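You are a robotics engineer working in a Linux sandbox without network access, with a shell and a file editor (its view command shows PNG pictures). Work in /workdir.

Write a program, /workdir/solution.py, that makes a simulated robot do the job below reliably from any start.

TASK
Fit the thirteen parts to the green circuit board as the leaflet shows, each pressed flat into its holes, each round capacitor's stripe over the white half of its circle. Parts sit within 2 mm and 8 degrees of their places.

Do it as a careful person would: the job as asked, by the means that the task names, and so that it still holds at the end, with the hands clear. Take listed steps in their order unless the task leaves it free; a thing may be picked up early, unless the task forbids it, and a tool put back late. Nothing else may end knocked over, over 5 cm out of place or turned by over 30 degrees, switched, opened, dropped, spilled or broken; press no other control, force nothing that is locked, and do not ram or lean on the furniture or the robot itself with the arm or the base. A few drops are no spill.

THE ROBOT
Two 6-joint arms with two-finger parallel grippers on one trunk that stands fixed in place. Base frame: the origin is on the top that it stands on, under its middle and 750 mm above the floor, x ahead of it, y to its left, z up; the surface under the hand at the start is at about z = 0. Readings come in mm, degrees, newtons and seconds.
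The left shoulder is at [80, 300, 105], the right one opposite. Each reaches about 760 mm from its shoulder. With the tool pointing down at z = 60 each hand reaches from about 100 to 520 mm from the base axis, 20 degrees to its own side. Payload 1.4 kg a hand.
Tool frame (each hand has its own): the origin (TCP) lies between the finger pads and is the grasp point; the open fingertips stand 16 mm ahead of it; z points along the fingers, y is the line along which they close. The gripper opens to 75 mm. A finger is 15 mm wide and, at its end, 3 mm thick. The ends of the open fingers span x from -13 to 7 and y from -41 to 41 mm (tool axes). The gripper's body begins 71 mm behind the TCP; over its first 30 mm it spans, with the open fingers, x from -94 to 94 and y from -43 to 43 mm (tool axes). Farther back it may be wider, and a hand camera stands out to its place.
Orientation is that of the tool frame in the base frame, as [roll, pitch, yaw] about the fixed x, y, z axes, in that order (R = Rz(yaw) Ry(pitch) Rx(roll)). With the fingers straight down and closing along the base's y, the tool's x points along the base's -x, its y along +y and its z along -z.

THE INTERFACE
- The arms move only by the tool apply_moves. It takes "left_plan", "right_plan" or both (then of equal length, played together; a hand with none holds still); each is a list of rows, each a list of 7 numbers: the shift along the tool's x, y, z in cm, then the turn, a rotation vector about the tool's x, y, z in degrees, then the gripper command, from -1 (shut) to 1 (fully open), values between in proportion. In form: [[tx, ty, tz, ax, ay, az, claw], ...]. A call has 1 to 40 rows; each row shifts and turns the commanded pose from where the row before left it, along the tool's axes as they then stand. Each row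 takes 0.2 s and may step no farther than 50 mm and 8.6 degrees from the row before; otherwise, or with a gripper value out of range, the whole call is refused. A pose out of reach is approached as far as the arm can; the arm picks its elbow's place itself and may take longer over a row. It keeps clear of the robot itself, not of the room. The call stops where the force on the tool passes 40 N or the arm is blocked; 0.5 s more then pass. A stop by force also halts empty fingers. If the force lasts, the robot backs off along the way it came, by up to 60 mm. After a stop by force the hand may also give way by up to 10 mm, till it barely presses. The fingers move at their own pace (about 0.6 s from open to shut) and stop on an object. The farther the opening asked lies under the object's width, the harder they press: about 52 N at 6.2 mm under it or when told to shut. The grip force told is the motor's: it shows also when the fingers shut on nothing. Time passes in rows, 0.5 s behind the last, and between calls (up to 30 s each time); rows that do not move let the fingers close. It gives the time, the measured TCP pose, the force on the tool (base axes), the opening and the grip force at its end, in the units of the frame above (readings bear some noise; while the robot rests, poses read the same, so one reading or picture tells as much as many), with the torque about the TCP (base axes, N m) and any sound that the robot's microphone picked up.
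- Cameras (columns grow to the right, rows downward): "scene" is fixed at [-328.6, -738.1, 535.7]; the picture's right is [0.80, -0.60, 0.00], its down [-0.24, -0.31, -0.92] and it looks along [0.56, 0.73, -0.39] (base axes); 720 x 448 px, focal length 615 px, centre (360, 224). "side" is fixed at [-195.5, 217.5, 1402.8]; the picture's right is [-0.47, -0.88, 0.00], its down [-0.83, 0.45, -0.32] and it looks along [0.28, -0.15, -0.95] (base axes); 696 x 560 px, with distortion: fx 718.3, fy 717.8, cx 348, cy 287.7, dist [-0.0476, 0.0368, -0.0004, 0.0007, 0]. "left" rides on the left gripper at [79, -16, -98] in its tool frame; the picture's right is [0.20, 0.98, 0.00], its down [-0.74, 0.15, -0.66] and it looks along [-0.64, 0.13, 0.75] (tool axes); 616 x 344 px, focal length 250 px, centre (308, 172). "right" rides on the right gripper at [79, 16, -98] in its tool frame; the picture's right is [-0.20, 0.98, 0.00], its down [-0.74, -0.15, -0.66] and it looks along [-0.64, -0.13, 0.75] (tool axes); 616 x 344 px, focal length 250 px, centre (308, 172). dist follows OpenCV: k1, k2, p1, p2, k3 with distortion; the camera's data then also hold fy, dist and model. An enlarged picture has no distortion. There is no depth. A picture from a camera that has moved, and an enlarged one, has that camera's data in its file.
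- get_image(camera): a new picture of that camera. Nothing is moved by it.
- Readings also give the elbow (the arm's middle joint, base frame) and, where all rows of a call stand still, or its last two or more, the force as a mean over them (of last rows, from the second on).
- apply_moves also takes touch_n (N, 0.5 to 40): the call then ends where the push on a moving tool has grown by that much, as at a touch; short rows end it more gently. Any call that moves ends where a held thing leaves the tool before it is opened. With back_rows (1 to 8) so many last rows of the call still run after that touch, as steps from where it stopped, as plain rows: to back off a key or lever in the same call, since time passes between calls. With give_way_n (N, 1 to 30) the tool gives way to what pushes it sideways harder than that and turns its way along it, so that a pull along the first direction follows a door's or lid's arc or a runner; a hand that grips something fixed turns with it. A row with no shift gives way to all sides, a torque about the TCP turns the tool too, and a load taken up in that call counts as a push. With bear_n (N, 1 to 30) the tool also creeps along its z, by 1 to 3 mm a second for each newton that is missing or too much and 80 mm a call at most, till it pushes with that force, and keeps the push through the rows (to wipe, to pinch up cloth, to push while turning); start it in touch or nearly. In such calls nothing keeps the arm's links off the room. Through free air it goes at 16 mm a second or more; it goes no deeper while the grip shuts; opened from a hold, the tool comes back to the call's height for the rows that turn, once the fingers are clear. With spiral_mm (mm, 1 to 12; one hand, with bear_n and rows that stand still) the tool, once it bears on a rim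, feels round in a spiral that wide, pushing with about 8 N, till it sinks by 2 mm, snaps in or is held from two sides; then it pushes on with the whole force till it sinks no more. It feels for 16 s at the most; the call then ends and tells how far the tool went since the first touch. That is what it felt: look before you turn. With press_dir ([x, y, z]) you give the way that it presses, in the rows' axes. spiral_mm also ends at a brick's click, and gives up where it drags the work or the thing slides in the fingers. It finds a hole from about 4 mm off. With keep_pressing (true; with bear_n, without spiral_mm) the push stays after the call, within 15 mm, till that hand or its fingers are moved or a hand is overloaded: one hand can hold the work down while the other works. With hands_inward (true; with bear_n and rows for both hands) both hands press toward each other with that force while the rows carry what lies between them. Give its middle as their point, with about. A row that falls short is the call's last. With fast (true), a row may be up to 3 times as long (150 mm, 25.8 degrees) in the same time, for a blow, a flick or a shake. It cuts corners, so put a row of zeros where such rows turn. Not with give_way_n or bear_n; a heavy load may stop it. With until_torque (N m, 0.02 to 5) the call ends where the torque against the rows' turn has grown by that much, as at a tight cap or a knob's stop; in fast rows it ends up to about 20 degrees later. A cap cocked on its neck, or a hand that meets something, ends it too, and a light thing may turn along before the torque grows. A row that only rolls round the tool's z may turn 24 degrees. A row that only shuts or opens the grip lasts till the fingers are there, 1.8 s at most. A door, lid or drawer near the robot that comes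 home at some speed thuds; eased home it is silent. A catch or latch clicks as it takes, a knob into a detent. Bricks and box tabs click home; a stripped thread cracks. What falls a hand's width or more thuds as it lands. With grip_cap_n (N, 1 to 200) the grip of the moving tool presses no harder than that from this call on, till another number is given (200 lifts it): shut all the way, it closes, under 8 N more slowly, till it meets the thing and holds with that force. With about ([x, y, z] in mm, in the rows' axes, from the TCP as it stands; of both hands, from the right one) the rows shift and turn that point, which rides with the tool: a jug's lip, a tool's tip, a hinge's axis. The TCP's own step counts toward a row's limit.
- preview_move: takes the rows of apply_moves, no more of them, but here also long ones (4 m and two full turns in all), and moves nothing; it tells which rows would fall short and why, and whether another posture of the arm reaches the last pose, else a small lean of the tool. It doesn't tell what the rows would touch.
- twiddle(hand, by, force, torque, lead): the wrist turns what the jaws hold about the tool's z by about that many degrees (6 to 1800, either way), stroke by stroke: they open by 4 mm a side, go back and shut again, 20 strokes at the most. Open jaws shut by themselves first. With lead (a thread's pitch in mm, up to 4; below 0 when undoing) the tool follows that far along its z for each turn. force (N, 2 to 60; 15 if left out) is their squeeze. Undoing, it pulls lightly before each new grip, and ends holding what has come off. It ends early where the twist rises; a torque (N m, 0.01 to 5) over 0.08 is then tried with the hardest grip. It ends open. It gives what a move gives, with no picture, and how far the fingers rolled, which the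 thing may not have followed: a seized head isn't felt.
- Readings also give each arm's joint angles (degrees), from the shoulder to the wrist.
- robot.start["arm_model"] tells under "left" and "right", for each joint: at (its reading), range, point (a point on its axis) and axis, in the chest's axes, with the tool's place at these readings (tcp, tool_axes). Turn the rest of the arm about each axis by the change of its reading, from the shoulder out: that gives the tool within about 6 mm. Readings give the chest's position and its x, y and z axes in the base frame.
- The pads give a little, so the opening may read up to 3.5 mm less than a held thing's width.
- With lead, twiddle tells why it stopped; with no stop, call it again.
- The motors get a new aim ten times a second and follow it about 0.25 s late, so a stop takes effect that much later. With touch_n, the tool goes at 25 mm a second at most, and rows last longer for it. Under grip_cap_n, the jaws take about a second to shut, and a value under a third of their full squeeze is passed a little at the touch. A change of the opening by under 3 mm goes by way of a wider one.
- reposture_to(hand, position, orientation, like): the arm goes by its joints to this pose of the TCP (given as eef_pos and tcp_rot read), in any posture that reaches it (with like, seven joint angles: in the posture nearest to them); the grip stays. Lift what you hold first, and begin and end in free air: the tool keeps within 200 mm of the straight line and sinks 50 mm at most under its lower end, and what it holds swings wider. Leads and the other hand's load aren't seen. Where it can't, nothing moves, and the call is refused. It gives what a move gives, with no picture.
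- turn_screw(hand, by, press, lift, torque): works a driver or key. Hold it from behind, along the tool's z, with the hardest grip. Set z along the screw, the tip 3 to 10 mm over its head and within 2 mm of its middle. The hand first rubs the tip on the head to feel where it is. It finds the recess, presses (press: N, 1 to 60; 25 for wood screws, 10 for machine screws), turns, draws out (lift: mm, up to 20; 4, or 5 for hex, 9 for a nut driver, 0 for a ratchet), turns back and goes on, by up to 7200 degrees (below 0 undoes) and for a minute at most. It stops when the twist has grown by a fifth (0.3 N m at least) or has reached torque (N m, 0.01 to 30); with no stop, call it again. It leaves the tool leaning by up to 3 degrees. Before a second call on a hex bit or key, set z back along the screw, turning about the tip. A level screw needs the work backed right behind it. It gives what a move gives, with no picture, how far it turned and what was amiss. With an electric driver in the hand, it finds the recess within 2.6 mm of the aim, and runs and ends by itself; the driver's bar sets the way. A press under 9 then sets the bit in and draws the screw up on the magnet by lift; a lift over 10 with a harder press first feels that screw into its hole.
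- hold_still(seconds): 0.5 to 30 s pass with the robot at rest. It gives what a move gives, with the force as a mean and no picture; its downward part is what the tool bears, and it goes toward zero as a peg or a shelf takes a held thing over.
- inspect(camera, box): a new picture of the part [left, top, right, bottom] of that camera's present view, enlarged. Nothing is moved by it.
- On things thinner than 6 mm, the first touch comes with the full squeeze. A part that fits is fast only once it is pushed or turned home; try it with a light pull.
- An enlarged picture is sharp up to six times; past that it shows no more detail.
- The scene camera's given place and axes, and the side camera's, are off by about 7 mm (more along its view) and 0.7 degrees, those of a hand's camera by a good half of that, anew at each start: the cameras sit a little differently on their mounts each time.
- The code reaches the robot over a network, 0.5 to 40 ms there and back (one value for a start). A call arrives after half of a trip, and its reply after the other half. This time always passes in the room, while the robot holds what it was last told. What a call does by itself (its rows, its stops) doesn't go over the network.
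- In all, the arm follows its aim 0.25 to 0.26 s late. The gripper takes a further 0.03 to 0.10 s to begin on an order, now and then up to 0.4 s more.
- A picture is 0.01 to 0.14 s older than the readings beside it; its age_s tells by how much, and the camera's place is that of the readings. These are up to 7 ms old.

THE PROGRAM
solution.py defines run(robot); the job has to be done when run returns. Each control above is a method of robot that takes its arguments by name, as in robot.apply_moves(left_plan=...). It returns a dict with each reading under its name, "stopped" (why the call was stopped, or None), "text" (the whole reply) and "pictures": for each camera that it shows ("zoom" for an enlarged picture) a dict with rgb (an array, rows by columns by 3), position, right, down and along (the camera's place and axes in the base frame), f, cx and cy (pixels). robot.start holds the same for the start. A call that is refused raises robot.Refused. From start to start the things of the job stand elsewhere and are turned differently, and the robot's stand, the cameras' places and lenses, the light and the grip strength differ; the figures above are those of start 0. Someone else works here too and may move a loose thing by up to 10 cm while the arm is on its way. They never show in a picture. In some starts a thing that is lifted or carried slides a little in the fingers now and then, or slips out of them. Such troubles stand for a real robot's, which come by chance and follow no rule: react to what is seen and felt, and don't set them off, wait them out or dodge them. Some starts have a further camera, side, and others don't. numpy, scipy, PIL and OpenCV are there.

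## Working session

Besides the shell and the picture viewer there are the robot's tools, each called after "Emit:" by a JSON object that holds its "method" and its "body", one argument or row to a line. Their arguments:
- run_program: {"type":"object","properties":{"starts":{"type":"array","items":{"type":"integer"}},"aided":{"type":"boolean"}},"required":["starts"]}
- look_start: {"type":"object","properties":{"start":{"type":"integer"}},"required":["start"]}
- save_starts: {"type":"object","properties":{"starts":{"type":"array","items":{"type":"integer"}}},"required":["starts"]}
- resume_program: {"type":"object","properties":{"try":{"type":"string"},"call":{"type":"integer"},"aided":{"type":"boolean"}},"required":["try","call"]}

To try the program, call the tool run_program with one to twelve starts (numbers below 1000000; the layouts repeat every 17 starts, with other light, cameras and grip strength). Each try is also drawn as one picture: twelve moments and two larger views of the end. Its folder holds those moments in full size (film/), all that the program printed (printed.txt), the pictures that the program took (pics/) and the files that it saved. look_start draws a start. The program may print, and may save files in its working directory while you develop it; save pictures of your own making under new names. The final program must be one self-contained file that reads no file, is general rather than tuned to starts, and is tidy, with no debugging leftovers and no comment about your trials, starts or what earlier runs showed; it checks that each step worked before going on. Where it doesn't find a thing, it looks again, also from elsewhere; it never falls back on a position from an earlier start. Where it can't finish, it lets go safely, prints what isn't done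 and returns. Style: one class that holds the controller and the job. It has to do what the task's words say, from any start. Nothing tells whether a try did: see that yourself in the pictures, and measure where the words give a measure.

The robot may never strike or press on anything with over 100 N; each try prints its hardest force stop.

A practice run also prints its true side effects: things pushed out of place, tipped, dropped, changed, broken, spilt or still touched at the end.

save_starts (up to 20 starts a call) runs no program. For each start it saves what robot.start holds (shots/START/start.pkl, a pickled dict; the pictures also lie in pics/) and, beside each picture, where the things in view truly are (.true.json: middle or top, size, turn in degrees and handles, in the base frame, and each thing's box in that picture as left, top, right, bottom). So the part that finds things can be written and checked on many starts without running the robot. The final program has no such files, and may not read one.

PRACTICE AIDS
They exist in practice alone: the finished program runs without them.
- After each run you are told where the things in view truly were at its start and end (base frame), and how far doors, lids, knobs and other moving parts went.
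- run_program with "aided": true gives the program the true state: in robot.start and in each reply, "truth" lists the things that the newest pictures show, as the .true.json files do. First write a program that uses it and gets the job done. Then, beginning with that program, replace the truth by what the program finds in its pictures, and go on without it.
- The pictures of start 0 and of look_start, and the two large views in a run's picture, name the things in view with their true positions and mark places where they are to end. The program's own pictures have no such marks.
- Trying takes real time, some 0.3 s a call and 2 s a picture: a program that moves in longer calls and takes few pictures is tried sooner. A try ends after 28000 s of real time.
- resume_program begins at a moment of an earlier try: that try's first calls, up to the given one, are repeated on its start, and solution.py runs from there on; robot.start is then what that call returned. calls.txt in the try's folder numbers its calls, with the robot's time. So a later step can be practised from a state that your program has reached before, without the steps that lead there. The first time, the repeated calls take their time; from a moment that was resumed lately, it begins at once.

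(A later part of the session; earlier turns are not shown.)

```bash
cd /workdir && cat src/d_fit.py src/e_search.py
```

```text
# ---------------------------------------------------------------- fitting a model to pictures

def project(view, points):
    """Pixels and depths of points."""
    local = (points - view.camera[:3, 3]) @ view.camera[:3, :3]
    depth = np.maximum(local[..., 2], 1e-3)
    return local[..., :2] / depth[..., None] * view.f + view.centre, depth


def sample(image, pixels):
    pixels = pixels.astype(np.float32)
    return cv2.remap(image, pixels[..., 0], pixels[..., 1], cv2.INTER_LINEAR, borderMode=cv2.BORDER_REPLICATE)


def in_picture(view, pixels, border=2):
    return ((pixels >= border) & (pixels <= np.array(view.rgb.shape[1::-1]) - 1 - border)).all(-1)


def tones(view):
    """The picture as brightness and two colour differences, evened out for its exposure."""
    if view.tones is None:
        root = np.sqrt(view.rgb.astype(np.float32) + 8)
        mix = np.array([[0.3, 0.5, 0.2], [1.0, -1.0, 0.0], [0.5, 0.5, -1.0]], np.float32)
        view.tones = cv2.GaussianBlur(cv2.transform(root / np.median(root[::8, ::8]), mix), (0, 0), 0.9)
    return view.tones


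def seen_edges(model, eye):
    """Points, directions and weights of the edges that show from an eye, in the model's frame."""
    e = model.edges
    ray = eye - e[:, :3]
    one, two = (ray * e[:, 6:9]).sum(1) > 0, (ray * e[:, 9:12]).sum(1) > 0
    weight = np.where(one != two, e[:, 12], e[:, 13] * one)
    k = np.flatnonzero(weight)
    k = k[~hidden(model.body, e[k, :3], eye, -0.05)]
    return e[k, :3], e[k, 3:6], weight[k] * np.linalg.norm(np.cross(e[k, 3:6], unit(ray[k])), axis=1)


def seen_spots(model, eye):
    """Points, seen areas and paints of the face spots that show from an eye."""
    s = model.spots
    facing = (unit(eye - s[:, :3]) * s[:, 3:6]).sum(1)
    k = np.flatnonzero(facing > 0.15)
    k = k[~hidden(model.body, s[k, :3], eye, -0.05)]
    return s[k, :3], s[k, 6] * facing[k], s[k, 7].astype(int)


def unscreened(view, points):
    clear = np.ones(len(points), bool)
    for frame, pack in view.screens:
        back = inv(frame)
        clear &= ~hidden(pack, carry(back, points), carry(back, [view.camera[:3, 3]])[0], 0.6)
    return clear


def trace_edges(model, T, view, slide, reach, thin=1):
    """Look across each of the model's edges, up to reach mm to each side, for steps or white lines in the picture."""
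    points, along, weight = (a[::thin] for a in seen_edges(model, carry(inv(T), [view.camera[:3, 3]])[0]))
    points, along = carry(T, points) + view.camera[:3, :2] @ slide, along @ T[:3, :3].T
    pixels, depth = project(view, points)
    keep = in_picture(view, pixels, 4) & unscreened(view, points)
    if keep.sum() < 6:
        return None
    points, along, weight, pixels, depth = (a[keep] for a in (points, along, weight * thin, pixels, depth))
    across = unit(np.cross(along, points - view.camera[:3, 3]))
    scale = (view.f / depth)[:, None]
    normal = unit(across @ view.camera[:3, :2])
    gain = np.linalg.norm(across @ view.camera[:3, :2], axis=1)
    step = max(reach / 16, 0.7 / scale.mean())
    offsets = step * np.arange(-np.ceil(reach / step) - 2, np.ceil(reach / step) + 3)
    line = pixels[:, None] + (normal * scale)[:, None] * offsets[:, None]
    side = (normal[:, ::-1] * [1, -1] * scale * 0.35)[:, None]
    rows = [sample(tones(view), line + k * side) for k in (-1, 0, 1)]
    mean = (rows[0] + rows[1] + rows[2]) / 3
    if model.line_width:
        lag = max(1, round(max(model.line_width, 2 / scale.mean()) / step))
        light = np.pad(mean[..., 0] + mean[..., 1], ((0, 0), (lag - 1, lag - 1)), "edge")
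        one, two = light[:, lag:-lag] - light[:, :-2 * lag], light[:, lag:-lag] - light[:, 2 * lag:]
        slope = np.maximum(np.minimum(one + two, 5 * np.minimum(one, two)), 0) / 6
    else:
        rise = ((mean[:, 2:] - mean[:, :-2]) ** 2).sum(-1)
        stray = ((rows[2] - rows[0])[:, 1:-1] ** 2).sum(-1) * (step / 0.35) ** 2
        slope = np.sqrt(np.maximum(rise - stray, 0)) / min(1.0, 2 * step * scale.mean() / 3)
    before, peak, after = slope[:, :-2], slope[:, 1:-1], slope[:, 2:]
    strength = np.where((peak > before) & (peak >= after), peak ** 2 / (peak ** 2 + EDGE_STEP ** 2), 0)
    best = np.argsort(-strength, axis=1)[:, :6]
    before, peak, after, strength = (np.take_along_axis(a, best, 1) for a in (before, peak, after, strength))
    offset = offsets[2:-2][best] + step * np.clip((before - after) / (2 * (before + after - 2 * peak) - 1e-9), -0.5, 0.5)
    return Record(points=points, across=across / gain[:, None], weight=weight, offset=offset, strength=strength, pixels=pixels)


EDGE_STEP = 0.035
FINE = ((0.9, 0.3, 0.15), (0.7, 0.15, 0.11))
WIDE = ((3.2, 1.6, 0.9), (2.2, 0.9, 0.5), (1.4, 0.5, 0.3))


def doubts(R, shifts, turns):
    """The covariance of a pose that may shift along and turn about the axes R by these spreads."""
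    R = np.kron(np.eye(2), R[:3, :3])
    return R @ np.diag(np.r_[shifts, turns] ** 2.0) @ R.T


def belief(T, covariance):
    return T, np.linalg.inv(covariance)


def refine(model, T, views, stages, prior=None, slides=None):
    """Pull a model's pose onto the edges in the views.

    Each stage is (reach, first spread, last spread) in mm. The prior is a pose with an information matrix for
    shifts of the model's middle and turns about it. Each view may slide sideways by its own doubt, and the model
    may swell by some percent, as its seen size tells little about its distance.
    """
    slides = np.zeros((len(views), 2)) if slides is None else slides.copy()
    x = np.zeros(7 + slides.size)
    hold = np.repeat([1 / v.doubt ** 2 for v in views], 2)
    for reach, first, last in stages:
        centre = carry(T, [model.middle])[0]
        rows, traces = [], []
        for k, view in enumerate(views):
            trace = trace_edges(model, T, view, slides[k], reach, 2 if reach > 1.5 else 1)
            if trace:
                J = np.zeros((len(trace.points), len(x)))
                J[:, :3], J[:, 3:6] = trace.across, np.radians(np.cross(trace.points - centre, trace.across))
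                J[:, 6 + 2 * k:8 + 2 * k] = trace.across @ view.camera[:3, :2]
                J[:, -1] = (trace.across * (trace.points - centre)).sum(1) / 100
                rows.append(J)
                traces.append(trace)
        if not traces:
            return None
        J = np.concatenate(rows)
        weight, offset, strength = (np.concatenate([getattr(t, n) for t in traces]) for n in ("weight", "offset", "strength"))
        base, pull = np.diag(np.r_[[1e-3] * 3, [3e-4] * 3, hold, model.swell ** -2]), np.r_[np.zeros(6), -hold * slides.ravel(), 0]
        if prior:
            wanted = np.r_[carry(prior[0], [model.middle])[0] - centre, rotvec(prior[0] @ inv(T))]
            base[:6, :6] += prior[1]
            pull[:6] = prior[1] @ wanted
        x[:-1] = 0
        for spread in np.geomspace(first, last, 4):
            match = strength * np.exp(-0.5 * ((offset - (J @ x)[:, None]) / spread) ** 2)
            match *= (weight / (match.sum(1) + 0.3) / (4 * spread ** 2))[:, None]
            information = base + (J.T * match.sum(1)) @ J
            x = np.linalg.solve(information, pull + J.T @ (match * offset).sum(1))
        T = shift(centre + x[:3]) @ turn(x[3:6]) @ shift(-centre) @ T
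        slides += x[6:-1].reshape(-1, 2)
    support = (strength * np.exp(-0.5 * ((offset - (J @ x)[:, None]) / max(last, 0.16)) ** 2)).max(1)
    return Record(pose=T, slides=slides, swell=x[-1], support=support @ weight / weight.sum(), length=weight.sum(),
                  evidence=(support - 0.36) @ weight, spread=np.linalg.inv(information)[:6, :6])


# ---------------------------------------------------------------- searching for a model's pose

def ramp(x, low, high):
    return np.clip((x - low) / (high - low), 0, 1)


def grey_tint(rgb):
    """The tint that a camera gives to grey things."""
    pixels = rgb[::4, ::4].reshape(-1, 3) + 3.0
    tints = pixels / pixels.mean(1, keepdims=True)
    return np.median(tints[np.ptp(tints, axis=1) < 0.35], axis=0)


def paint_odds(rgb, white, level):
    """For each paint, how much each pixel's colour speaks for it, from -1 to 1.

    white is the bench's tint in this camera, level its brightness in this picture.
    """
    hue, tint, value = cv2.split(cv2.cvtColor((rgb.astype(np.float32) + 3) / white.astype(np.float32), cv2.COLOR_RGB2HSV))
    bright = value / level

    def coloured(middle, half, least, full):
        return ramp(np.abs(wrap(hue - middle)), half + 10, half) * ramp(tint, least, full)

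    grey = ramp(tint, 0.42, 0.25)
    glare = ramp(rgb.min(-1), 200, 235)
    odds = {"dark": grey * (1.7 * ramp(bright, 0.9, 0.4) + 0.3) - 1,
            "metal": grey * (1 + 0.3 * ramp(bright, 1.1, 1.4)) - 1,
            "light": grey * (0.4 + 0.6 * ramp(bright, 0.4, 0.8) + 0.6 * ramp(bright, 1.0, 1.4)) - 1,
            "yellow": np.maximum(2 * coloured(52, 14, 0.1, 0.3), 1.2 * glare) - 1,
            "blue": 2 * coloured(208, 12, 0.2, 0.4) - 1,
            "green": 2 * coloured(132, 25, 0.12, 0.3) - 1,
            "cream": np.maximum(2 * coloured(50, 16, 0.1, 0.22), glare) - 1,
            "copper": 2 * coloured(20, 12, 0.2, 0.4) - 1,
            "red": 2 * coloured(358, 10, 0.3, 0.5) - 1}
    return np.stack([odds[name] for name in PAINTS], -1).astype(np.float32)


def close_up(view, centre, half, grain=0.25):
    """A square cut from a view, aimed at a point and so many mm to the pixel there."""
    eye = view.camera[:3, 3]
    along = unit(centre - eye)
    right = unit(np.cross(view.camera[:3, 1], along))
    size = 2 * int(half / grain)
    cut = Record(camera=pose(np.stack([right, np.cross(along, right), along], 1), eye),
                 f=np.linalg.norm(centre - eye) / grain, centre=np.full(2, size / 2 - 0.5))
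    lens = [np.array([[v.f, 0, v.centre[0]], [0, v.f, v.centre[1]], [0, 0, 1]]) for v in (view, cut)]
    warp = lens[0] @ view.camera[:3, :3].T @ cut.camera[:3, :3] @ np.linalg.inv(lens[1])
    flags = cv2.INTER_LINEAR | cv2.WARP_INVERSE_MAP
    cut.rgb, cut.tones = (cv2.warpPerspective(a, warp, (size, size), flags=flags, borderMode=cv2.BORDER_REPLICATE)
                          for a in (view.rgb, tones(view)))
    steps = np.linspace(-half, half, 48)
    grid = centre + (steps[:, None, None] * cut.camera[:3, 1] + steps[:, None] * right).reshape(-1, 3)
    valid = (in_picture(view, project(view, grid)[0]) & unscreened(view, grid)).reshape(48, 48).astype(np.uint8)
    cut.valid = cv2.resize(cv2.erode(valid, np.ones((3, 3))), (size, size), interpolation=cv2.INTER_NEAREST).astype(np.float32)
    return cut


def cue_maps(view, centre, half):
    """Coarse maps of edge directions and of paints around a point."""
    cut = close_up(view, centre, half)
    gx, gy = (cv2.Sobel(cut.tones, cv2.CV_32F, *d, scale=0.25) for d in ((1, 0), (0, 1)))
    field = np.dstack([(gx * gx - gy * gy).sum(-1), 2 * (gx * gy).sum(-1)])
    field *= (cut.valid / (np.linalg.norm(field, axis=-1) + 2 * EDGE_STEP ** 2))[..., None]
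    size = (len(field) // 2,) * 2
    field, rgb, valid = (cv2.resize(a, size, interpolation=cv2.INTER_AREA) for a in (field, cut.rgb, cut.valid))
    value = (rgb / view.white).max(-1)
    grey = (valid > 0.5) & ((rgb / view.white).min(-1) > 0.8 * value)
    level = np.percentile(value[grey], 65) if grey.sum() > 50 else np.median(value)
    paints = paint_odds(rgb, view.white, level) * valid[..., None]
    lines = []
    for blur in (3.2, 1.6):
        spread = cv2.GaussianBlur(field, (0, 0), blur) * (1.7 * blur)
        spread /= np.maximum(np.linalg.norm(spread, axis=-1, keepdims=True), 1)
        lines.append(np.dstack([spread, valid]))
    return Record(camera=cut.camera, f=cut.f / 2, centre=np.full(2, size[0] / 2 - 0.5), size=size[0], lines=lines,
                  paints=paints, soft_paints=cv2.blur(paints, (5, 5)))


def spiral_directions(count):
    k = np.arange(count) + 0.5
    z, a = 1 - 2 * k / count, k * np.pi * (3 - 5 ** 0.5)
    return np.c_[np.sqrt(1 - z * z) * np.cos(a), np.sqrt(1 - z * z) * np.sin(a), z]


OUTLOOKS = spiral_directions(140).astype(np.float32)
PAINT_WORTH = 0.12


def sketches(model):
    """For each way to look at a model, a few points that stand for its edges and faces."""
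    if model.sketches is None:
        def spread(weight, count):
            return np.searchsorted(np.cumsum(weight), (np.arange(count) + 0.5) * weight.sum() / count)

        rows = []
        for outlook in OUTLOOKS:
            points, along, weight = seen_edges(model, model.middle + 170 * outlook)
            spots, area, paint = seen_spots(model, model.middle + 170 * outlook)
            e, s = spread(weight, 48), spread(area, 32)
            rows.append((np.r_[points[e] - model.middle, spots[s] - model.middle, along[e]].T, weight.sum(), area.sum(), paint[s]))
        columns = [np.array(c) for c in zip(*rows)]
        model.sketches = Record(points=columns[0].astype(np.float32), length=columns[1], area=columns[2], paint=columns[3])
    return model.sketches


def rough_scores(model, turns, middles, maps, level):
    """How well many poses of a model, given by their turns and middles, fit the coarse maps."""
    sketch = sketches(model)
    total = np.zeros(len(turns))
    for m in maps:
        R = (m.camera[:3, :3].T @ turns).astype(np.float32)
        t = ((middles - m.camera[:3, 3]) @ m.camera[:3, :3]).astype(np.float32)
        outlook = np.argmin(np.einsum("ni,nij->nj", t, R) @ OUTLOOKS.T, axis=1)
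        local = R @ sketch.points[outlook]
        points = local[:, :, :80] + t[:, :, None]
        pixels = np.clip(points[:, :2] * (np.float32(m.f) / points[:, 2:]) + np.float32(m.size / 2), 0, m.size - 1).astype(np.int32)
        index = pixels[:, 1] * m.size + pixels[:, 0]
        dx, dy = local[:, 0, 80:], local[:, 1, 80:]
        line = m.lines[level].reshape(-1, 3).take(index[:, :48], axis=0)
        fit = (line[..., 0] * (dy * dy - dx * dx) - 2 * line[..., 1] * dx * dy) / (dx * dx + dy * dy + 1e-3) - 0.25 * line[..., 2]
        paint = m.soft_paints.ravel().take(index[:, 48:] * len(PAINTS) + sketch.paint[outlook])
        total += fit.mean(1) * sketch.length[outlook] + PAINT_WORTH * paint.mean(1) * sketch.area[outlook]
    return total


def climb(model, turns, middles, maps, rng, keep=6, swing=12.0):
    """Improve the best of many trial poses by random steps; gives the best few that differ, and their scores."""
    scores = rough_scores(model, turns, middles, maps, 0)
    for count, level, size in ((40, 0, 1.0), (30, 0, 0.7), (20, 1, 0.45), (12, 1, 0.3), (keep, 1, 0.0)):
        order, chosen = np.argsort(-scores)[:400], []
        while len(order) and len(chosen) < count:
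            k = order[0]
            chosen.append(k)
            near = angle_between(turns[order], turns[k]) < 1.2 * swing
            order = order[~(near & (np.linalg.norm(middles[order] - middles[k], axis=1) < 4))]
        turns, middles, scores = turns[chosen], middles[chosen], scores[chosen]
        if size:
            steps = rng.normal(size=(len(chosen), 28, 6)) * size * rng.uniform(0.2, 1, (len(chosen), 28, 1))
            steps[:, 0] = 0
            turns = (rot(steps[..., 3:] * swing) @ turns[:, None]).reshape(-1, 3, 3)
            middles = (steps[..., :3] * 3 + middles[:, None]).reshape(-1, 3)
            scores = rough_scores(model, turns, middles, maps, level)
    return pose(turns, middles - turns @ model.middle), scores


def best_slide(model, T, view, cues, doubt):
    """The sideways shift at which a model fits a view's coarse maps best."""
    steps = np.linspace(-3, 3, 21) * doubt
    grid = np.stack(np.meshgrid(steps, steps), -1).reshape(-1, 2)
    middles = carry(T, [model.middle]) + grid @ view.camera[:3, :2].T
    scores = rough_scores(model, np.tile(T[:3, :3], (len(grid), 1, 1)), middles, [cues], 1)
    return grid[np.argmax(scores - 1.5 * ((grid / doubt) ** 2).sum(1))]


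def paint_score(model, fit, maps):
    """The colours' evidence for a fitted pose, and the area that it rests on."""
    total = seen = 0.0
    for m, slide in zip(maps, fit.slides):
        spots, area, paint = seen_spots(model, carry(inv(fit.pose), [m.camera[:3, 3]])[0])
        pixels = project(m, carry(fit.pose, spots) + m.camera[:3, :2] @ slide)[0]
        x, y = np.clip(np.round(pixels), 0, m.size - 1).astype(int).T
        total += m.paints[y, x, paint] @ (area * np.where(paint == PAINTS.index("red"), 4, 1))
        seen += m.lines[0][y, x, 2] @ area
    return total, max(seen, 1.0)


def polish(model, T, views, maps, stages, prior=None, slides=None):
    if slides is None:
        slides = np.array([best_slide(model, T, view, cues, view.doubt) for view, cues in zip(views, maps)])
    fit = refine(model, T, views, stages, prior, slides)
    if fit:
        total, seen = paint_score(model, fit, maps)
        fit.colour, fit.score = total / seen, fit.evidence + PAINT_WORTH * total
    return fit


def best_fit(fits):
    return max(filter(None, fits), key=lambda fit: fit.score, default=None)


def settle_twins(kind, fit, views, maps):
    """Try the poses in which a part's body looks alike, and keep the best; its lead tells how clear that is."""
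    model = kind.model
    poses = fit.pose @ kind.twins
    if kind.round:
        scores = rough_scores(model, poses[:, :3, :3], carry(poses, [model.middle])[:, 0], maps, 1).reshape(2, -1)
        peaks = (scores >= np.roll(scores, 1, 1)) & (scores >= np.roll(scores, -1, 1))
        poses = poses.reshape(2, -1, 4, 4)[np.arange(2)[:, None], np.argsort(np.where(peaks, -scores, 1e9))[:, :3]].reshape(-1, 4, 4)
    fits = [fit] + [polish(model, T, views, maps, WIDE[2:] + FINE[:1], slides=fit.slides) for T in poses]
    best = best_fit(fits)
    rival = best_fit(f for f in fits if f and angle_between(f.pose, best.pose @ kind.symmetries).min() > 25)
    lead = best.score - (rival.score if rival else 0)
    best = polish(model, best.pose, views, maps, FINE, slides=best.slides)
    if best:
        best.lead = lead
    return best


def rough_poses(kind, maps, centre, floor, rng, doubt=4.0, count=2400):
    """Likely poses of a part that lies about a point, most of them at rest on a floor of that height."""
    rests = kind.rests[rng.integers(len(kind.rests), size=count)]
    middles = centre + doubt * rng.normal(size=(count, 3))
    middles[:, 2] = floor + carry(rests, [kind.model.middle])[:, 0, 2]
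    turns = axis_rot(2, rng.uniform(0, 360, count)) @ rests[:, :3, :3]
    askew = count // 3
    turns[:askew] = rot(22 * rng.normal(size=(askew, 3))) @ turns[:askew]
    middles[:askew, 2] += rng.uniform(0, 10, askew)
    return climb(kind.model, turns, middles, maps, rng)


def find_pose(kind, views, maps, poses):
    fit = best_fit(polish(kind.model, T, views, maps, WIDE[1:] + FINE[:1]) for T in poses)
    return fit and settle_twins(kind, fit, views, maps)


def convincing(fit):
    return bool(fit) and fit.support > 0.5 and fit.colour > 0.1


def follow_part(kind, view, P, covariance, search):
    """The best fit of a part in one view, near a pose P that is known with a covariance."""
    model, prior = kind.model, belief(P, covariance)
    maps = [cue_maps(view, carry(P, [model.middle])[0], model.radius + search + 3)]
    slid = shift(view.camera[:3, :2] @ best_slide(model, P, view, maps[0], search / 3)) @ P
    starts = ((P, FINE[:1] + FINE), (P, WIDE + FINE), (slid, WIDE[1:] + FINE))
    fits = [polish(model, T, [view], maps, stages, prior, np.zeros((1, 2))) for T, stages in starts]
    for fit in filter(None, fits):
        change = np.r_[(carry(fit.pose, [model.middle]) - carry(P, [model.middle]))[0], rotvec(fit.pose @ inv(P))]
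        fit.score -= 0.5 * change @ prior[1] @ change
    return best_fit(fits)
```

```bash
cd /workdir && cat src/f_board.py src/g_space.py src/h_errors.py src/i_grasps.py
```

```text
# ---------------------------------------------------------------- the board

# The leaflet's steps in their order: a kind of part and its place, in the frame of the board's top face.
STEPS = (("terminal", 100, 26), ("inlet", -98, -24), ("varistor", -64, 22), ("film capacitor", -94, 22),
         ("coil", 90, -6), ("choke", -62, -24), ("small capacitor", 61, -6), ("small capacitor", 61, -34),
         ("small capacitor", 90, -34), ("transformer", 23, 0), ("large capacitor", -22, -24),
         ("silver heat sink", -24, 27), ("black heat sink", 62, 31))
BOARD_HALF, BOARD_HEIGHT = (108.0, 48.0), 22.0
CIRCLES = {"coil": 7.2, "small capacitor": 7.0, "large capacitor": 13.1}


def rectangle(half_x, half_y):
    return np.array([(-half_x, -half_y), (half_x, -half_y), (half_x, half_y), (-half_x, half_y)], float)


def arc(radius, start=0.0, end=360.0):
    a = np.radians(np.linspace(start, end, round(radius ** 0.6 * (end - start) / 40) + 1))
    return radius * np.c_[np.cos(a), np.sin(a)]


def board_lines():
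    """The white lines on the board, as pairs of end points."""
    strokes = []
    for name, u, v in STEPS:
        size, places = KINDS[name][:2]
        if name == "coil":
            own = [arc(CIRCLES[name])]
        elif name in CIRCLES:
            own, places = [arc(CIRCLES[name], -84, 84)], places[1:]
        else:
            own = [rectangle(size[0] / 2 + 0.5, size[1] / 2 + (1.5 if "sink" in name else 0.5))[[0, 1, 2, 3, 0]]]
        strokes += [stroke + (u, v) for stroke in own + [arc(1.4) + place for place in places]]
    ends = np.concatenate([np.stack([stroke[:-1], stroke[1:]], 1) for stroke in strokes])
    return np.pad(ends, ((0, 0), (0, 0), (0, 1)))


def board_model():
    lines = board_lines()
    return Record(edges=np.concatenate([mark(*ends, UP) for ends in lines]), middle=np.zeros(3), lines=lines, line_width=0.8, swell=1e-3,
                  body=bundle([faces_of(corners(*BOARD_HALF, (-1.6, -0.1)))]))


def flatten(view, frame, half, grain, image=None):
    """A view's picture as it lies on the plane z = 0 of a frame: columns along x, rows along y."""
    back = inv(view.camera) @ frame
    lens = np.array([[view.f, 0, view.centre[0]], [0, view.f, view.centre[1]], [0, 0, 1]])
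    grid = np.array([[grain, 0, grain / 2 - half[0]], [0, grain, grain / 2 - half[1]], [0, 0, 1]])
    plane = back[:3, [0, 1, 3]] @ grid
    size = round(2 * half[0] / grain), round(2 * half[1] / grain)
    flat = cv2.warpPerspective(view.rgb if image is None else image, lens @ plane, size, flags=cv2.INTER_LINEAR | cv2.WARP_INVERSE_MAP)
    flat[plane[2, 0] * np.arange(size[0]) + plane[2, 1] * np.arange(size[1])[:, None] + plane[2, 2] < 20] = 0
    return flat


def green_of(rgb):
    red, green, blue = np.moveaxis(rgb.astype(np.float32) + 4, -1, 0)
    return (green > 1.25 * red) & (green > 1.05 * blue)


def board_candidates(view):
    """Rough poses of the large green patches in a view."""
    frame, half, grain = shift(300, 100, BOARD_HEIGHT), (300, 700), 3.0
    green = cv2.morphologyEx(green_of(flatten(view, frame, half, grain)).astype(np.uint8), cv2.MORPH_CLOSE, np.ones((5, 5)))
    poses = []
    for outline in cv2.findContours(green, cv2.RETR_EXTERNAL, cv2.CHAIN_APPROX_SIMPLE)[0]:
        if 5000 < cv2.contourArea(outline) * grain ** 2 < 45000:
            centre, sides, angle = cv2.minAreaRect(outline)
            place = frame @ shift(*((np.array(centre) + 0.5) * grain - half), 0)
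            poses += [place @ turn(0, 0, angle + 90 * (sides[1] > sides[0]) + flip) for flip in (0, 180)]
    return poses


def match_print(model, view, guess, reach):
    """The pose near a guess at which the board's print best covers the white lines on green in a view."""
    grain, half = 1.5, np.array([114, 54])
    drawing = np.zeros(8 * half[::-1], np.uint8)
    cv2.polylines(drawing, np.round((model.lines[..., :2] + half) * 4).astype(np.int32), False, 255, 2)
    drawing = cv2.resize(drawing, None, fx=1 / 6, fy=1 / 6, interpolation=cv2.INTER_AREA)

    def lines(image):
        return cv2.GaussianBlur(np.minimum(cv2.morphologyEx(image, cv2.MORPH_TOPHAT, np.ones((5, 5))), 50).astype(np.float32), (0, 0), 1.1)

    pattern = lines(drawing)
    pattern -= cv2.GaussianBlur(pattern, (0, 0), 4)
    smooth = cv2.GaussianBlur(view.rgb, (0, 0), max(0.3, 0.4 * grain * view.f / distance(view.camera, guess)))
    toward = unit(view.camera[:3, 3] - guess[:3, 3]) * distance(view.camera, guess)
    best = (-np.inf, guess)
    for scale in (-0.05, 0.0, 0.05):
        for angle in np.arange(-3, 4) * 2.5:
            frame = shift(scale * toward) @ guess @ turn(0, 0, angle)
            flat = flatten(view, frame, half + reach, grain, smooth)
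            near_green = cv2.blur(green_of(flat).astype(np.float32), (7, 7)) > 0.2
            _, score, _, at = cv2.minMaxLoc(cv2.matchTemplate(lines(flat[..., 0]) * near_green, pattern, cv2.TM_CCORR))
            best = max(best, (score, frame @ shift(*(np.array(at) * grain - reach), 0)), key=lambda pair: pair[0])
    return best[1]


FAR = ((7.0, 3.5, 2.0), (4.5, 2.2, 1.2))


def locate_board(model, view, guess, reach):
    """The board's pose as a view shows it, from a guess that may be off by reach mm."""
    rough = match_print(model, view, guess, reach)
    loose = np.diag(1 / np.array([15.0, 15, 15, 4, 4, 4]) ** 2)
    blur = max(0.15, 0.35 * distance(view.camera, guess) / view.f)
    return refine(model, rough, [view], FAR + WIDE + ((1.5, 2 * blur, blur),) * 2, (rough, loose))


# ---------------------------------------------------------------- room for the arms

def block(frame, x, y, z, is_round=False):
    """An obstacle: a box, or a cylinder along z, over spans in a frame."""
    points = corners(x, y, z)
    return Record(pose=frame @ shift(points.mean(0)), half=np.ptp(points, axis=0) / 2, round=is_round)


def gaps(balls, blocks, horizon=40.0):
    """The least distance of each set of balls (..., n, 4) from the blocks, up to a horizon."""
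    flat = balls.reshape(-1, 4).astype(np.float32)
    least = np.full(len(flat), horizon, np.float32)
    for b in blocks:
        centre, reach = b.pose[:3, 3].astype(np.float32), (np.abs(b.pose[:3, :3]) @ b.half + horizon).astype(np.float32)
        k = np.flatnonzero(np.abs(flat[:, 2] - centre[2]) - flat[:, 3] < reach[2])
        for axis in (1, 0):
            k = k[np.abs(flat[k, axis] - centre[axis]) - flat[k, 3] < reach[axis]]
        local = np.abs((flat[k, :3] - centre) @ b.pose[:3, :3].astype(np.float32))
        if b.round:
            local[:, 0], local[:, 1] = np.hypot(local[:, 0], local[:, 1]), -1e3
        out = local - b.half
        outside = np.linalg.norm(np.maximum(out, 0), axis=1) + np.minimum(out.max(1), 0)
        least[k] = np.minimum(least[k], outside - flat[k, 3])
    return least.reshape(balls.shape[:-1]).min(-1)


def place_balls(T, balls):
    centres = carry(T, balls[:, :3])
    return np.concatenate([centres, np.broadcast_to(balls[:, 3:], centres.shape[:-1] + (1,))], -1)


def ball_gaps(one, two):
    """The least distance between two sets of balls."""
    a, b = one.astype(np.float32), two.astype(np.float32)
    apart = a[..., :3] @ np.swapaxes(-2 * b[..., :3], -1, -2)
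    apart += (a[..., :3] ** 2).sum(-1)[..., :, None]
    apart += (b[..., :3] ** 2).sum(-1)[..., None, :]
    np.sqrt(np.abs(apart, out=apart), out=apart)
    apart -= b[..., None, :, 3]
    return (apart.min(-1) - a[..., 3]).min(-1)


@lru_cache(maxsize=None)
def finger_skin(width):
    """Points all over the fingers, densest at their tips, as balls without size."""
    rows = []
    for z in (16, 13, 10, 6.5, 3, -1, -6, -12, -18, -24, -31, -38, -45, -52):
        low, high, inner, outer = (np.interp(-z, -FINGER[:, 0], FINGER[:, k]) for k in range(1, 5))
        for x in np.linspace(low, high, int((high - low) / (4 + 0.2 * (16 - z))) + 2):
            rows += [(x, side * (width / 2 + y), z, 0.0) for side in (-1, 1) for y in (inner, outer)]
    return np.array(rows)


def finger_balls(width):
    """A few balls that cover the fingers."""
    cover = ((0, 1, 11, 8), (-7, 2, 0, 14), (-6, 5, -18, 15), (-26, 5, -20, 14), (-8, 10, -44, 19), (-38, 10, -44, 21), (-74, 12, -58, 21))
    return np.array([(x, side * (width / 2 + y), z, r) for side in (-1, 1) for x, y, z, r in cover])


@lru_cache(maxsize=None)
def hand_balls(hand):
    """Balls that cover the gripper's body, its camera and the wrist, in the tool frame."""
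    camera = camera_mount(hand)[:3, 3] + (6, 0, -5)
    balls = [(x, y, -80, 20) for x in (-76, -44, -11) for y in (-26, 0, 26)]
    balls += [(-44, 0, z, r) for z, r in ((-105, 36), (-135, 36), (-166, 44))] + [(*camera, 22)]
    return np.array(balls + [(*(camera + t * ((-44, 0, -135) - camera)), 15) for t in (0.22, 0.42, 0.62)], float)


LINKS = 10


def arm_balls(hand, foot, q, tool_balls):
    """Balls that cover an arm, first its links and then its hand, at joint angles."""
    T, points, _ = chain(hand, q)
    T, points = foot @ T, carry(foot, points)
    shoulder, elbow, pitch, wrist = (points[..., k, :] for k in (1, 2, 3, 4))
    links = [(shoulder + t * (elbow - shoulder), 48) for t in (0.35, 0.6, 0.8, 1.0)]
    links += [(elbow + t * (pitch - elbow), r) for t, r in ((0.2, 62), (0.42, 56), (0.62, 48), (0.82, 42), (1.0, 44))]
    links += [((pitch + wrist) / 2, 42)]
    balls = np.stack([np.concatenate([centre, np.full(centre.shape[:-1] + (1,), r)], -1) for centre, r in links], -2)
    return np.concatenate([balls, place_balls(T, tool_balls)], -2)


def stand_blocks():
    """The bench, and the room round the trunk and the arms' feet that the robot keeps its hands out of."""
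    blocks = [block(np.eye(4), 2000, 2000, (-200, 0)), block(shift(-18, 0, 0), 73, 73, (0, 72), True),
              block(shift(7, 0, 80) @ turn(0, -26, 0), 35, 35, (-20, 700), True)]
    for hand in HANDS:
        foot = shift(BASE_X, SIDE[hand] * BASE_Y, 0)
        blocks += [block(foot, 40, 119, (0, 57)), block(foot, 76, 76, (0, 135), True)]
    return blocks


def joint_path(hand, corners_q, pace=1.0):
    """Joint angles along straight joint moves, in steps that fit a row."""
    path = []
    for a, b in zip(corners_q, corners_q[1:]):
        T = forward(hand, np.linspace(a, b, 13))
        strides = np.maximum(distance(T[:-1], T[1:]) / 42, angle_between(T[:-1], T[1:]) / 7.5)
        path.append(np.linspace(a, b, int(12 * strides.max() / pace) + 2)[1:])
    return np.concatenate(path)


# ---------------------------------------------------------------- how the arms differ from their readings

# An arm's errors, as usual values and spreads. For each joint: its offset, its bend under the arm's weight, its bend
# under the motor's pull, its play toward that pull and its play toward the weight. Then the camera's mount and the arm's foot.
USUAL_ERRORS = np.r_[np.zeros(6), 0, 0.05, 0.05, 0.33, 0.39, 0.25, 0.16, 0.08, 0.04, 0.09, 0.13, 0.14,
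                     0.08, np.zeros(5), 0, 0.22, 0.05, 0.13, 0.12, 0.07, np.zeros(6), 0, 0, -1.0, 0, -0.9, 0]
ERROR_SPREAD = np.r_[0.3, 0.4, 0.5, 2.0, 1.2, 2.4, 0.01, 0.02, 0.07, 0.1, 0.2, 0.35, 0.08, 0.04, 0.02, 0.04, 0.08, 0.07,
                     0.04, 0.04, 0.03, 0.02, 0.05, 0.04, 0.01, 0.12, 0.06, 0.05, 0.05, 0.12,
                     3.0, 3.0, 4.0, 0.3, 0.3, 0.2, 9.0, 1.5, 1.5, 0.1, 0.45, 0.01]


def error_causes(hand, q, trail):
    """What each of a joint's five errors grows with; trail is the reading less the command."""
    torque = gravity_torque(hand, q)
    trail = np.clip(trail + np.zeros_like(torque), -4, 4)
    return np.stack([np.ones_like(torque), torque, trail, np.clip(trail / 0.15, -1, 1), np.tanh(torque / 0.1)], -2)


def arm_model(hand, errors):
    """An arm as its errors make it."""
    base = shift(BASE_X, SIDE[hand] * BASE_Y, 0)
    return Record(errors=errors, joints=errors[:30].reshape(5, 6), mount=camera_mount(hand) @ twist(errors[30:36]),
                  foot=base @ twist(errors[36:]) @ inv(base))


def friction_lag(hand, q):
    """How far each moving joint usually trails its command."""
    return np.array([0.3, 0.2, 0.2, 0.9, 0.9, 0.9]) + np.array([0, 0.15, 0.18, 0, 0, 0]) * np.abs(gravity_torque(hand, q))


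def sighting(view, fit):
    """What one view of the board tells about the camera's pose."""
    back = np.kron(np.eye(2), view.camera[:3, :3].T)
    spread = 2 * back @ fit.spread @ back.T + np.diag([0.35] * 3 + [0.1] * 3) ** 2
    return Record(hand=view.hand, q=view.q, causes=error_causes(view.hand, view.q, view.trail), seen=inv(view.camera) @ fit.pose,
                  weights=np.linalg.inv(np.linalg.cholesky(spread)))


def fit_errors(sightings, board, errors):
    """The level board's pose and both arms' errors that best explain the sightings."""
    count = len(USUAL_ERRORS)
    spread = np.r_[100, 100, 0.5, 20, ERROR_SPREAD, ERROR_SPREAD]
    usual = np.r_[board[:2, 3], BOARD_HEIGHT, np.degrees(np.arctan2(board[1, 0], board[0, 0])), USUAL_ERRORS, USUAL_ERRORS]
    x = np.r_[usual[:4], errors["left"], errors["right"]]

    def misfit(hand, own, values):
        arm = arm_model(hand, values[4:])
        camera = arm.foot @ forward(hand, own.q + (own.causes * arm.joints).sum(1)) @ arm.mount
        seen = inv(camera) @ shift(values[:3]) @ turn(0, 0, values[3])
        return np.einsum("nij,nj->ni", own.weights, np.c_[seen[:, :3, 3] - own.seen[:, :3, 3], rotvec(seen @ inv(own.seen))]).ravel()

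    for tolerance in (30.0, 8.0, 3.0, 3.0):
        information, pull = np.diag(spread ** -2.0), (usual - x) / spread ** 2
        for k, hand in enumerate(HANDS):
            seen_by = [s for s in sightings if s.hand == hand]
            if seen_by:
                own = Record(**{name: np.array([getattr(s, name) for s in seen_by]) for name in ("q", "causes", "seen", "weights")})
                columns = np.r_[0:4, 4 + k * count:4 + (k + 1) * count]
                left = misfit(hand, own, x[columns])
                J = np.array([misfit(hand, own, x[columns] + step) - left for step in 0.01 * np.eye(len(columns))]) / 0.01
                trust = 1 / (1 + (left / tolerance) ** 2)
                information[np.ix_(columns, columns)] += (J * trust) @ J.T
                pull[columns] -= J @ (trust * left)
        x += np.linalg.solve(information, pull)
    return shift(x[:3]) @ turn(0, 0, x[3]), dict(zip(HANDS, x[4:].reshape(2, -1)))


# ---------------------------------------------------------------- grasps, as tool poses in a part's frame

TIP = FINGER[0, 0]
TIP_MIDDLE = FINGER[0, 1:3].mean()


def grasp_width(kind, G):
    return np.full(G.shape[:-2], kind.size[0]) if kind.round else kind.size[np.argmax(np.abs(G[..., :3, 1]), -1)]


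def grasps(kind, P, lean):
    """The grasps of a part at the pose P in which the tool leans by so many degrees at most."""
    up = P[2, :3]
    azimuths = np.degrees(np.arctan2(up[1], up[0])) + np.arange(0, 360, 15) if kind.round else np.arange(0, 360, 90)
    R = (axis_rot(2, azimuths - 90)[:, None] @ TOOL_DOWN @ axis_rot(1, np.arange(-180, 180, 10))).reshape(-1, 3, 3)
    R = R[(R[:, :, 2] @ up < -np.cos(np.radians(lean))) & (np.abs(R[:, :, 1] @ up) < (0.3 if kind.round else 0.55))]
    k, side, depth = (a.ravel() for a in np.meshgrid(np.arange(len(R)), np.arange(-14, 15, 2.0), (7, 8.5, 10, 11.5, 13, 16, 20)))
    near = ((kind.body - kind.centre) @ R)[..., 2].min(1)
    G = pose(R[k], kind.centre + np.einsum("nij,nj->ni", R[k], np.c_[side - TIP_MIDDLE, 0 * side, near[k] + depth - TIP]))
    return G[(np.abs(G[:, 2, 2]) < 0.7) | (np.abs(side) <= 4 + depth * np.abs(G[:, 2, 0]))]


def pad_cover(kind, G):
    """The area (mm2) by which a finger's pad lies on the part, and how far that area's middle is off the part's axis."""
    steps = (np.arange(12) + 0.5) / 12
    across = unit(np.cross(G[:, :3, 1], UP))
    breadth = np.full(len(G), 5.0) if kind.round else np.abs(across) @ kind.size
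    a, z = (m.ravel() for m in np.meshgrid(steps - 0.5, steps * kind.size[2]))
    spots = (across * breadth[:, None])[:, None] * a[:, None] + UP * z[:, None]
    x, _, z = np.moveaxis((spots - G[:, None, :3, 3]) @ G[:, :3, :3], -1, 0)
    inside = np.minimum.reduce([TIP - z, z + 8, FINGER[0, 2] - x, (x - np.interp(-z, -FINGER[:, 0], FINGER[:, 1])) * 0.7])
    under = ramp(inside, -0.5, 2.0)
    return under.mean(1) * breadth * kind.size[2] * (2 if kind.round else 1), under @ a * breadth / np.maximum(under.sum(1), 1e-6)


def shortfall(value, least, good):
    """A cost that is 0 from a good value on, 1 at the least value and endless below it."""
    return np.where(value < least, np.inf, ramp(value, good, least) ** 2)


def hold_cost(kind, G):
    """How poorly grasps hold a part."""
    area, off = np.concatenate([pad_cover(kind, some) for some in batches(G, 500)], axis=1)
    return 3 * shortfall(area, 16, 12 * kind.size.prod() ** (1 / 3) - 90) + (off / (1.5 if kind.round else 7)) ** 2


def squared(kind, grip):
    """A part's pose in the tool frame once the pads have centred it and laid themselves flat on it."""
    R = grip[:3, :3]
    normal = unit(R[:, :2] @ R[1, :2]) if kind.round else R[:, np.argmax(np.abs(R[1]))]
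    centre = carry(grip, [kind.centre])[0]
    R = rot(np.degrees(np.arcsin(np.cross(normal * np.sign(normal[1]), (0, 1, 0))))) @ R
    return pose(R, centre * (1, 0, 1) - R @ kind.centre)


def part_block(kind, T):
    half = kind.size / 2
    return block(T, half[0], half[1], (0, kind.size[2]), kind.round)


def skin_gaps(T, widths, blocks):
    """How far the fingers, at each pose and opening, stay from the blocks."""
    least, widths = np.empty(len(T)), np.round(widths + np.zeros(len(T)))
    for width in np.unique(widths):
        least[widths == width] = np.concatenate([gaps(place_balls(some, finger_skin(width)), blocks, 12.0) for some in batches(T[widths == width], 500)])
    return least


def hand_gaps(one, one_width, two, two_width, D):
    """The gap between two grippers' fingers and that between their bodies, with the second at poses D in the first's frame."""
    least = []
    for width, other, T in ((one_width, two_width, D), (two_width, one_width, inv(D))):
        pack, skin = finger_screen(round(float(width))), finger_skin(round(float(other)))
        points = carry(T, skin[skin[:, 2] > -25, :3]).reshape(-1, 3).T.astype(np.float32)
        heights = [(planes[:, :3] @ points + planes[:, 3:]).max(0) for planes in np.split(pack.planes, pack.first[1:])]
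        least.append(np.min(heights, axis=0).reshape(len(D), -1).min(1))
    rear = [finger_balls(width)[finger_balls(width)[:, 2] < -30] for width in (one_width, two_width)]
    bodies = ball_gaps(np.r_[hand_balls(one), rear[0]], place_balls(D, np.r_[hand_balls(two), rear[1]]))
    return np.minimum(*least), bodies


def varied(G, cost, count):
    """The cheapest grasps that differ from each other by more than a small shift along the fingers."""
    order, chosen = np.argsort(cost)[:np.isfinite(cost).sum()], []
    while len(order) and len(chosen) < count:
        chosen.append(order[0])
        apart = carry(inv(G[order[0]]), G[order, :3, 3]) / (1.0, 1.0, 4.0)
        order = order[(np.linalg.norm(apart, axis=1) > 1.5) | (angle_between(G[order], G[order[0]]) > 12)]
    return np.array(chosen, int)


def unrolled(kind, P, former):
    """The turn about its own axis that takes a round part's frame from P back to its former roll."""
    return turn(0, 0, rotvec(inv(P) @ former)[2] * kind.round)


def seating(kind, seat, P, eye):
    """What one view tells about a held part that is pushed against its seat; only its distance from the eye is unsure."""
    E = inv(seat) @ P
    ray = unit(E[:3, 3] - carry(inv(seat), [eye])[0])
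    off = carry(E, kind.tips) - kind.tips
    depths = np.linspace(-4, 4, 81)
    moved = off + depths[:, None, None] * ray
    stray, height = np.linalg.norm(moved[..., :2].mean(1), axis=-1), moved[..., 2].mean(1)
    tilt = np.degrees(np.arccos(min(E[2, 2], 1.0)))
    return Record(home=((stray < 0.5) & (np.abs(height) < 0.6)).any() and tilt < 5, entered=((stray < 0.7) & (height < 4.0)).any(),
                  deep=((stray < 0.7) & (height < 2.0)).any(),
                  to_surface=seat[:3, :3] @ ray * np.clip((PIN_LENGTH - off[:, 2].min()) / ray[2], -3, 3),
                  off=off.mean(0), ray=ray, turn=rotvec(E))
```

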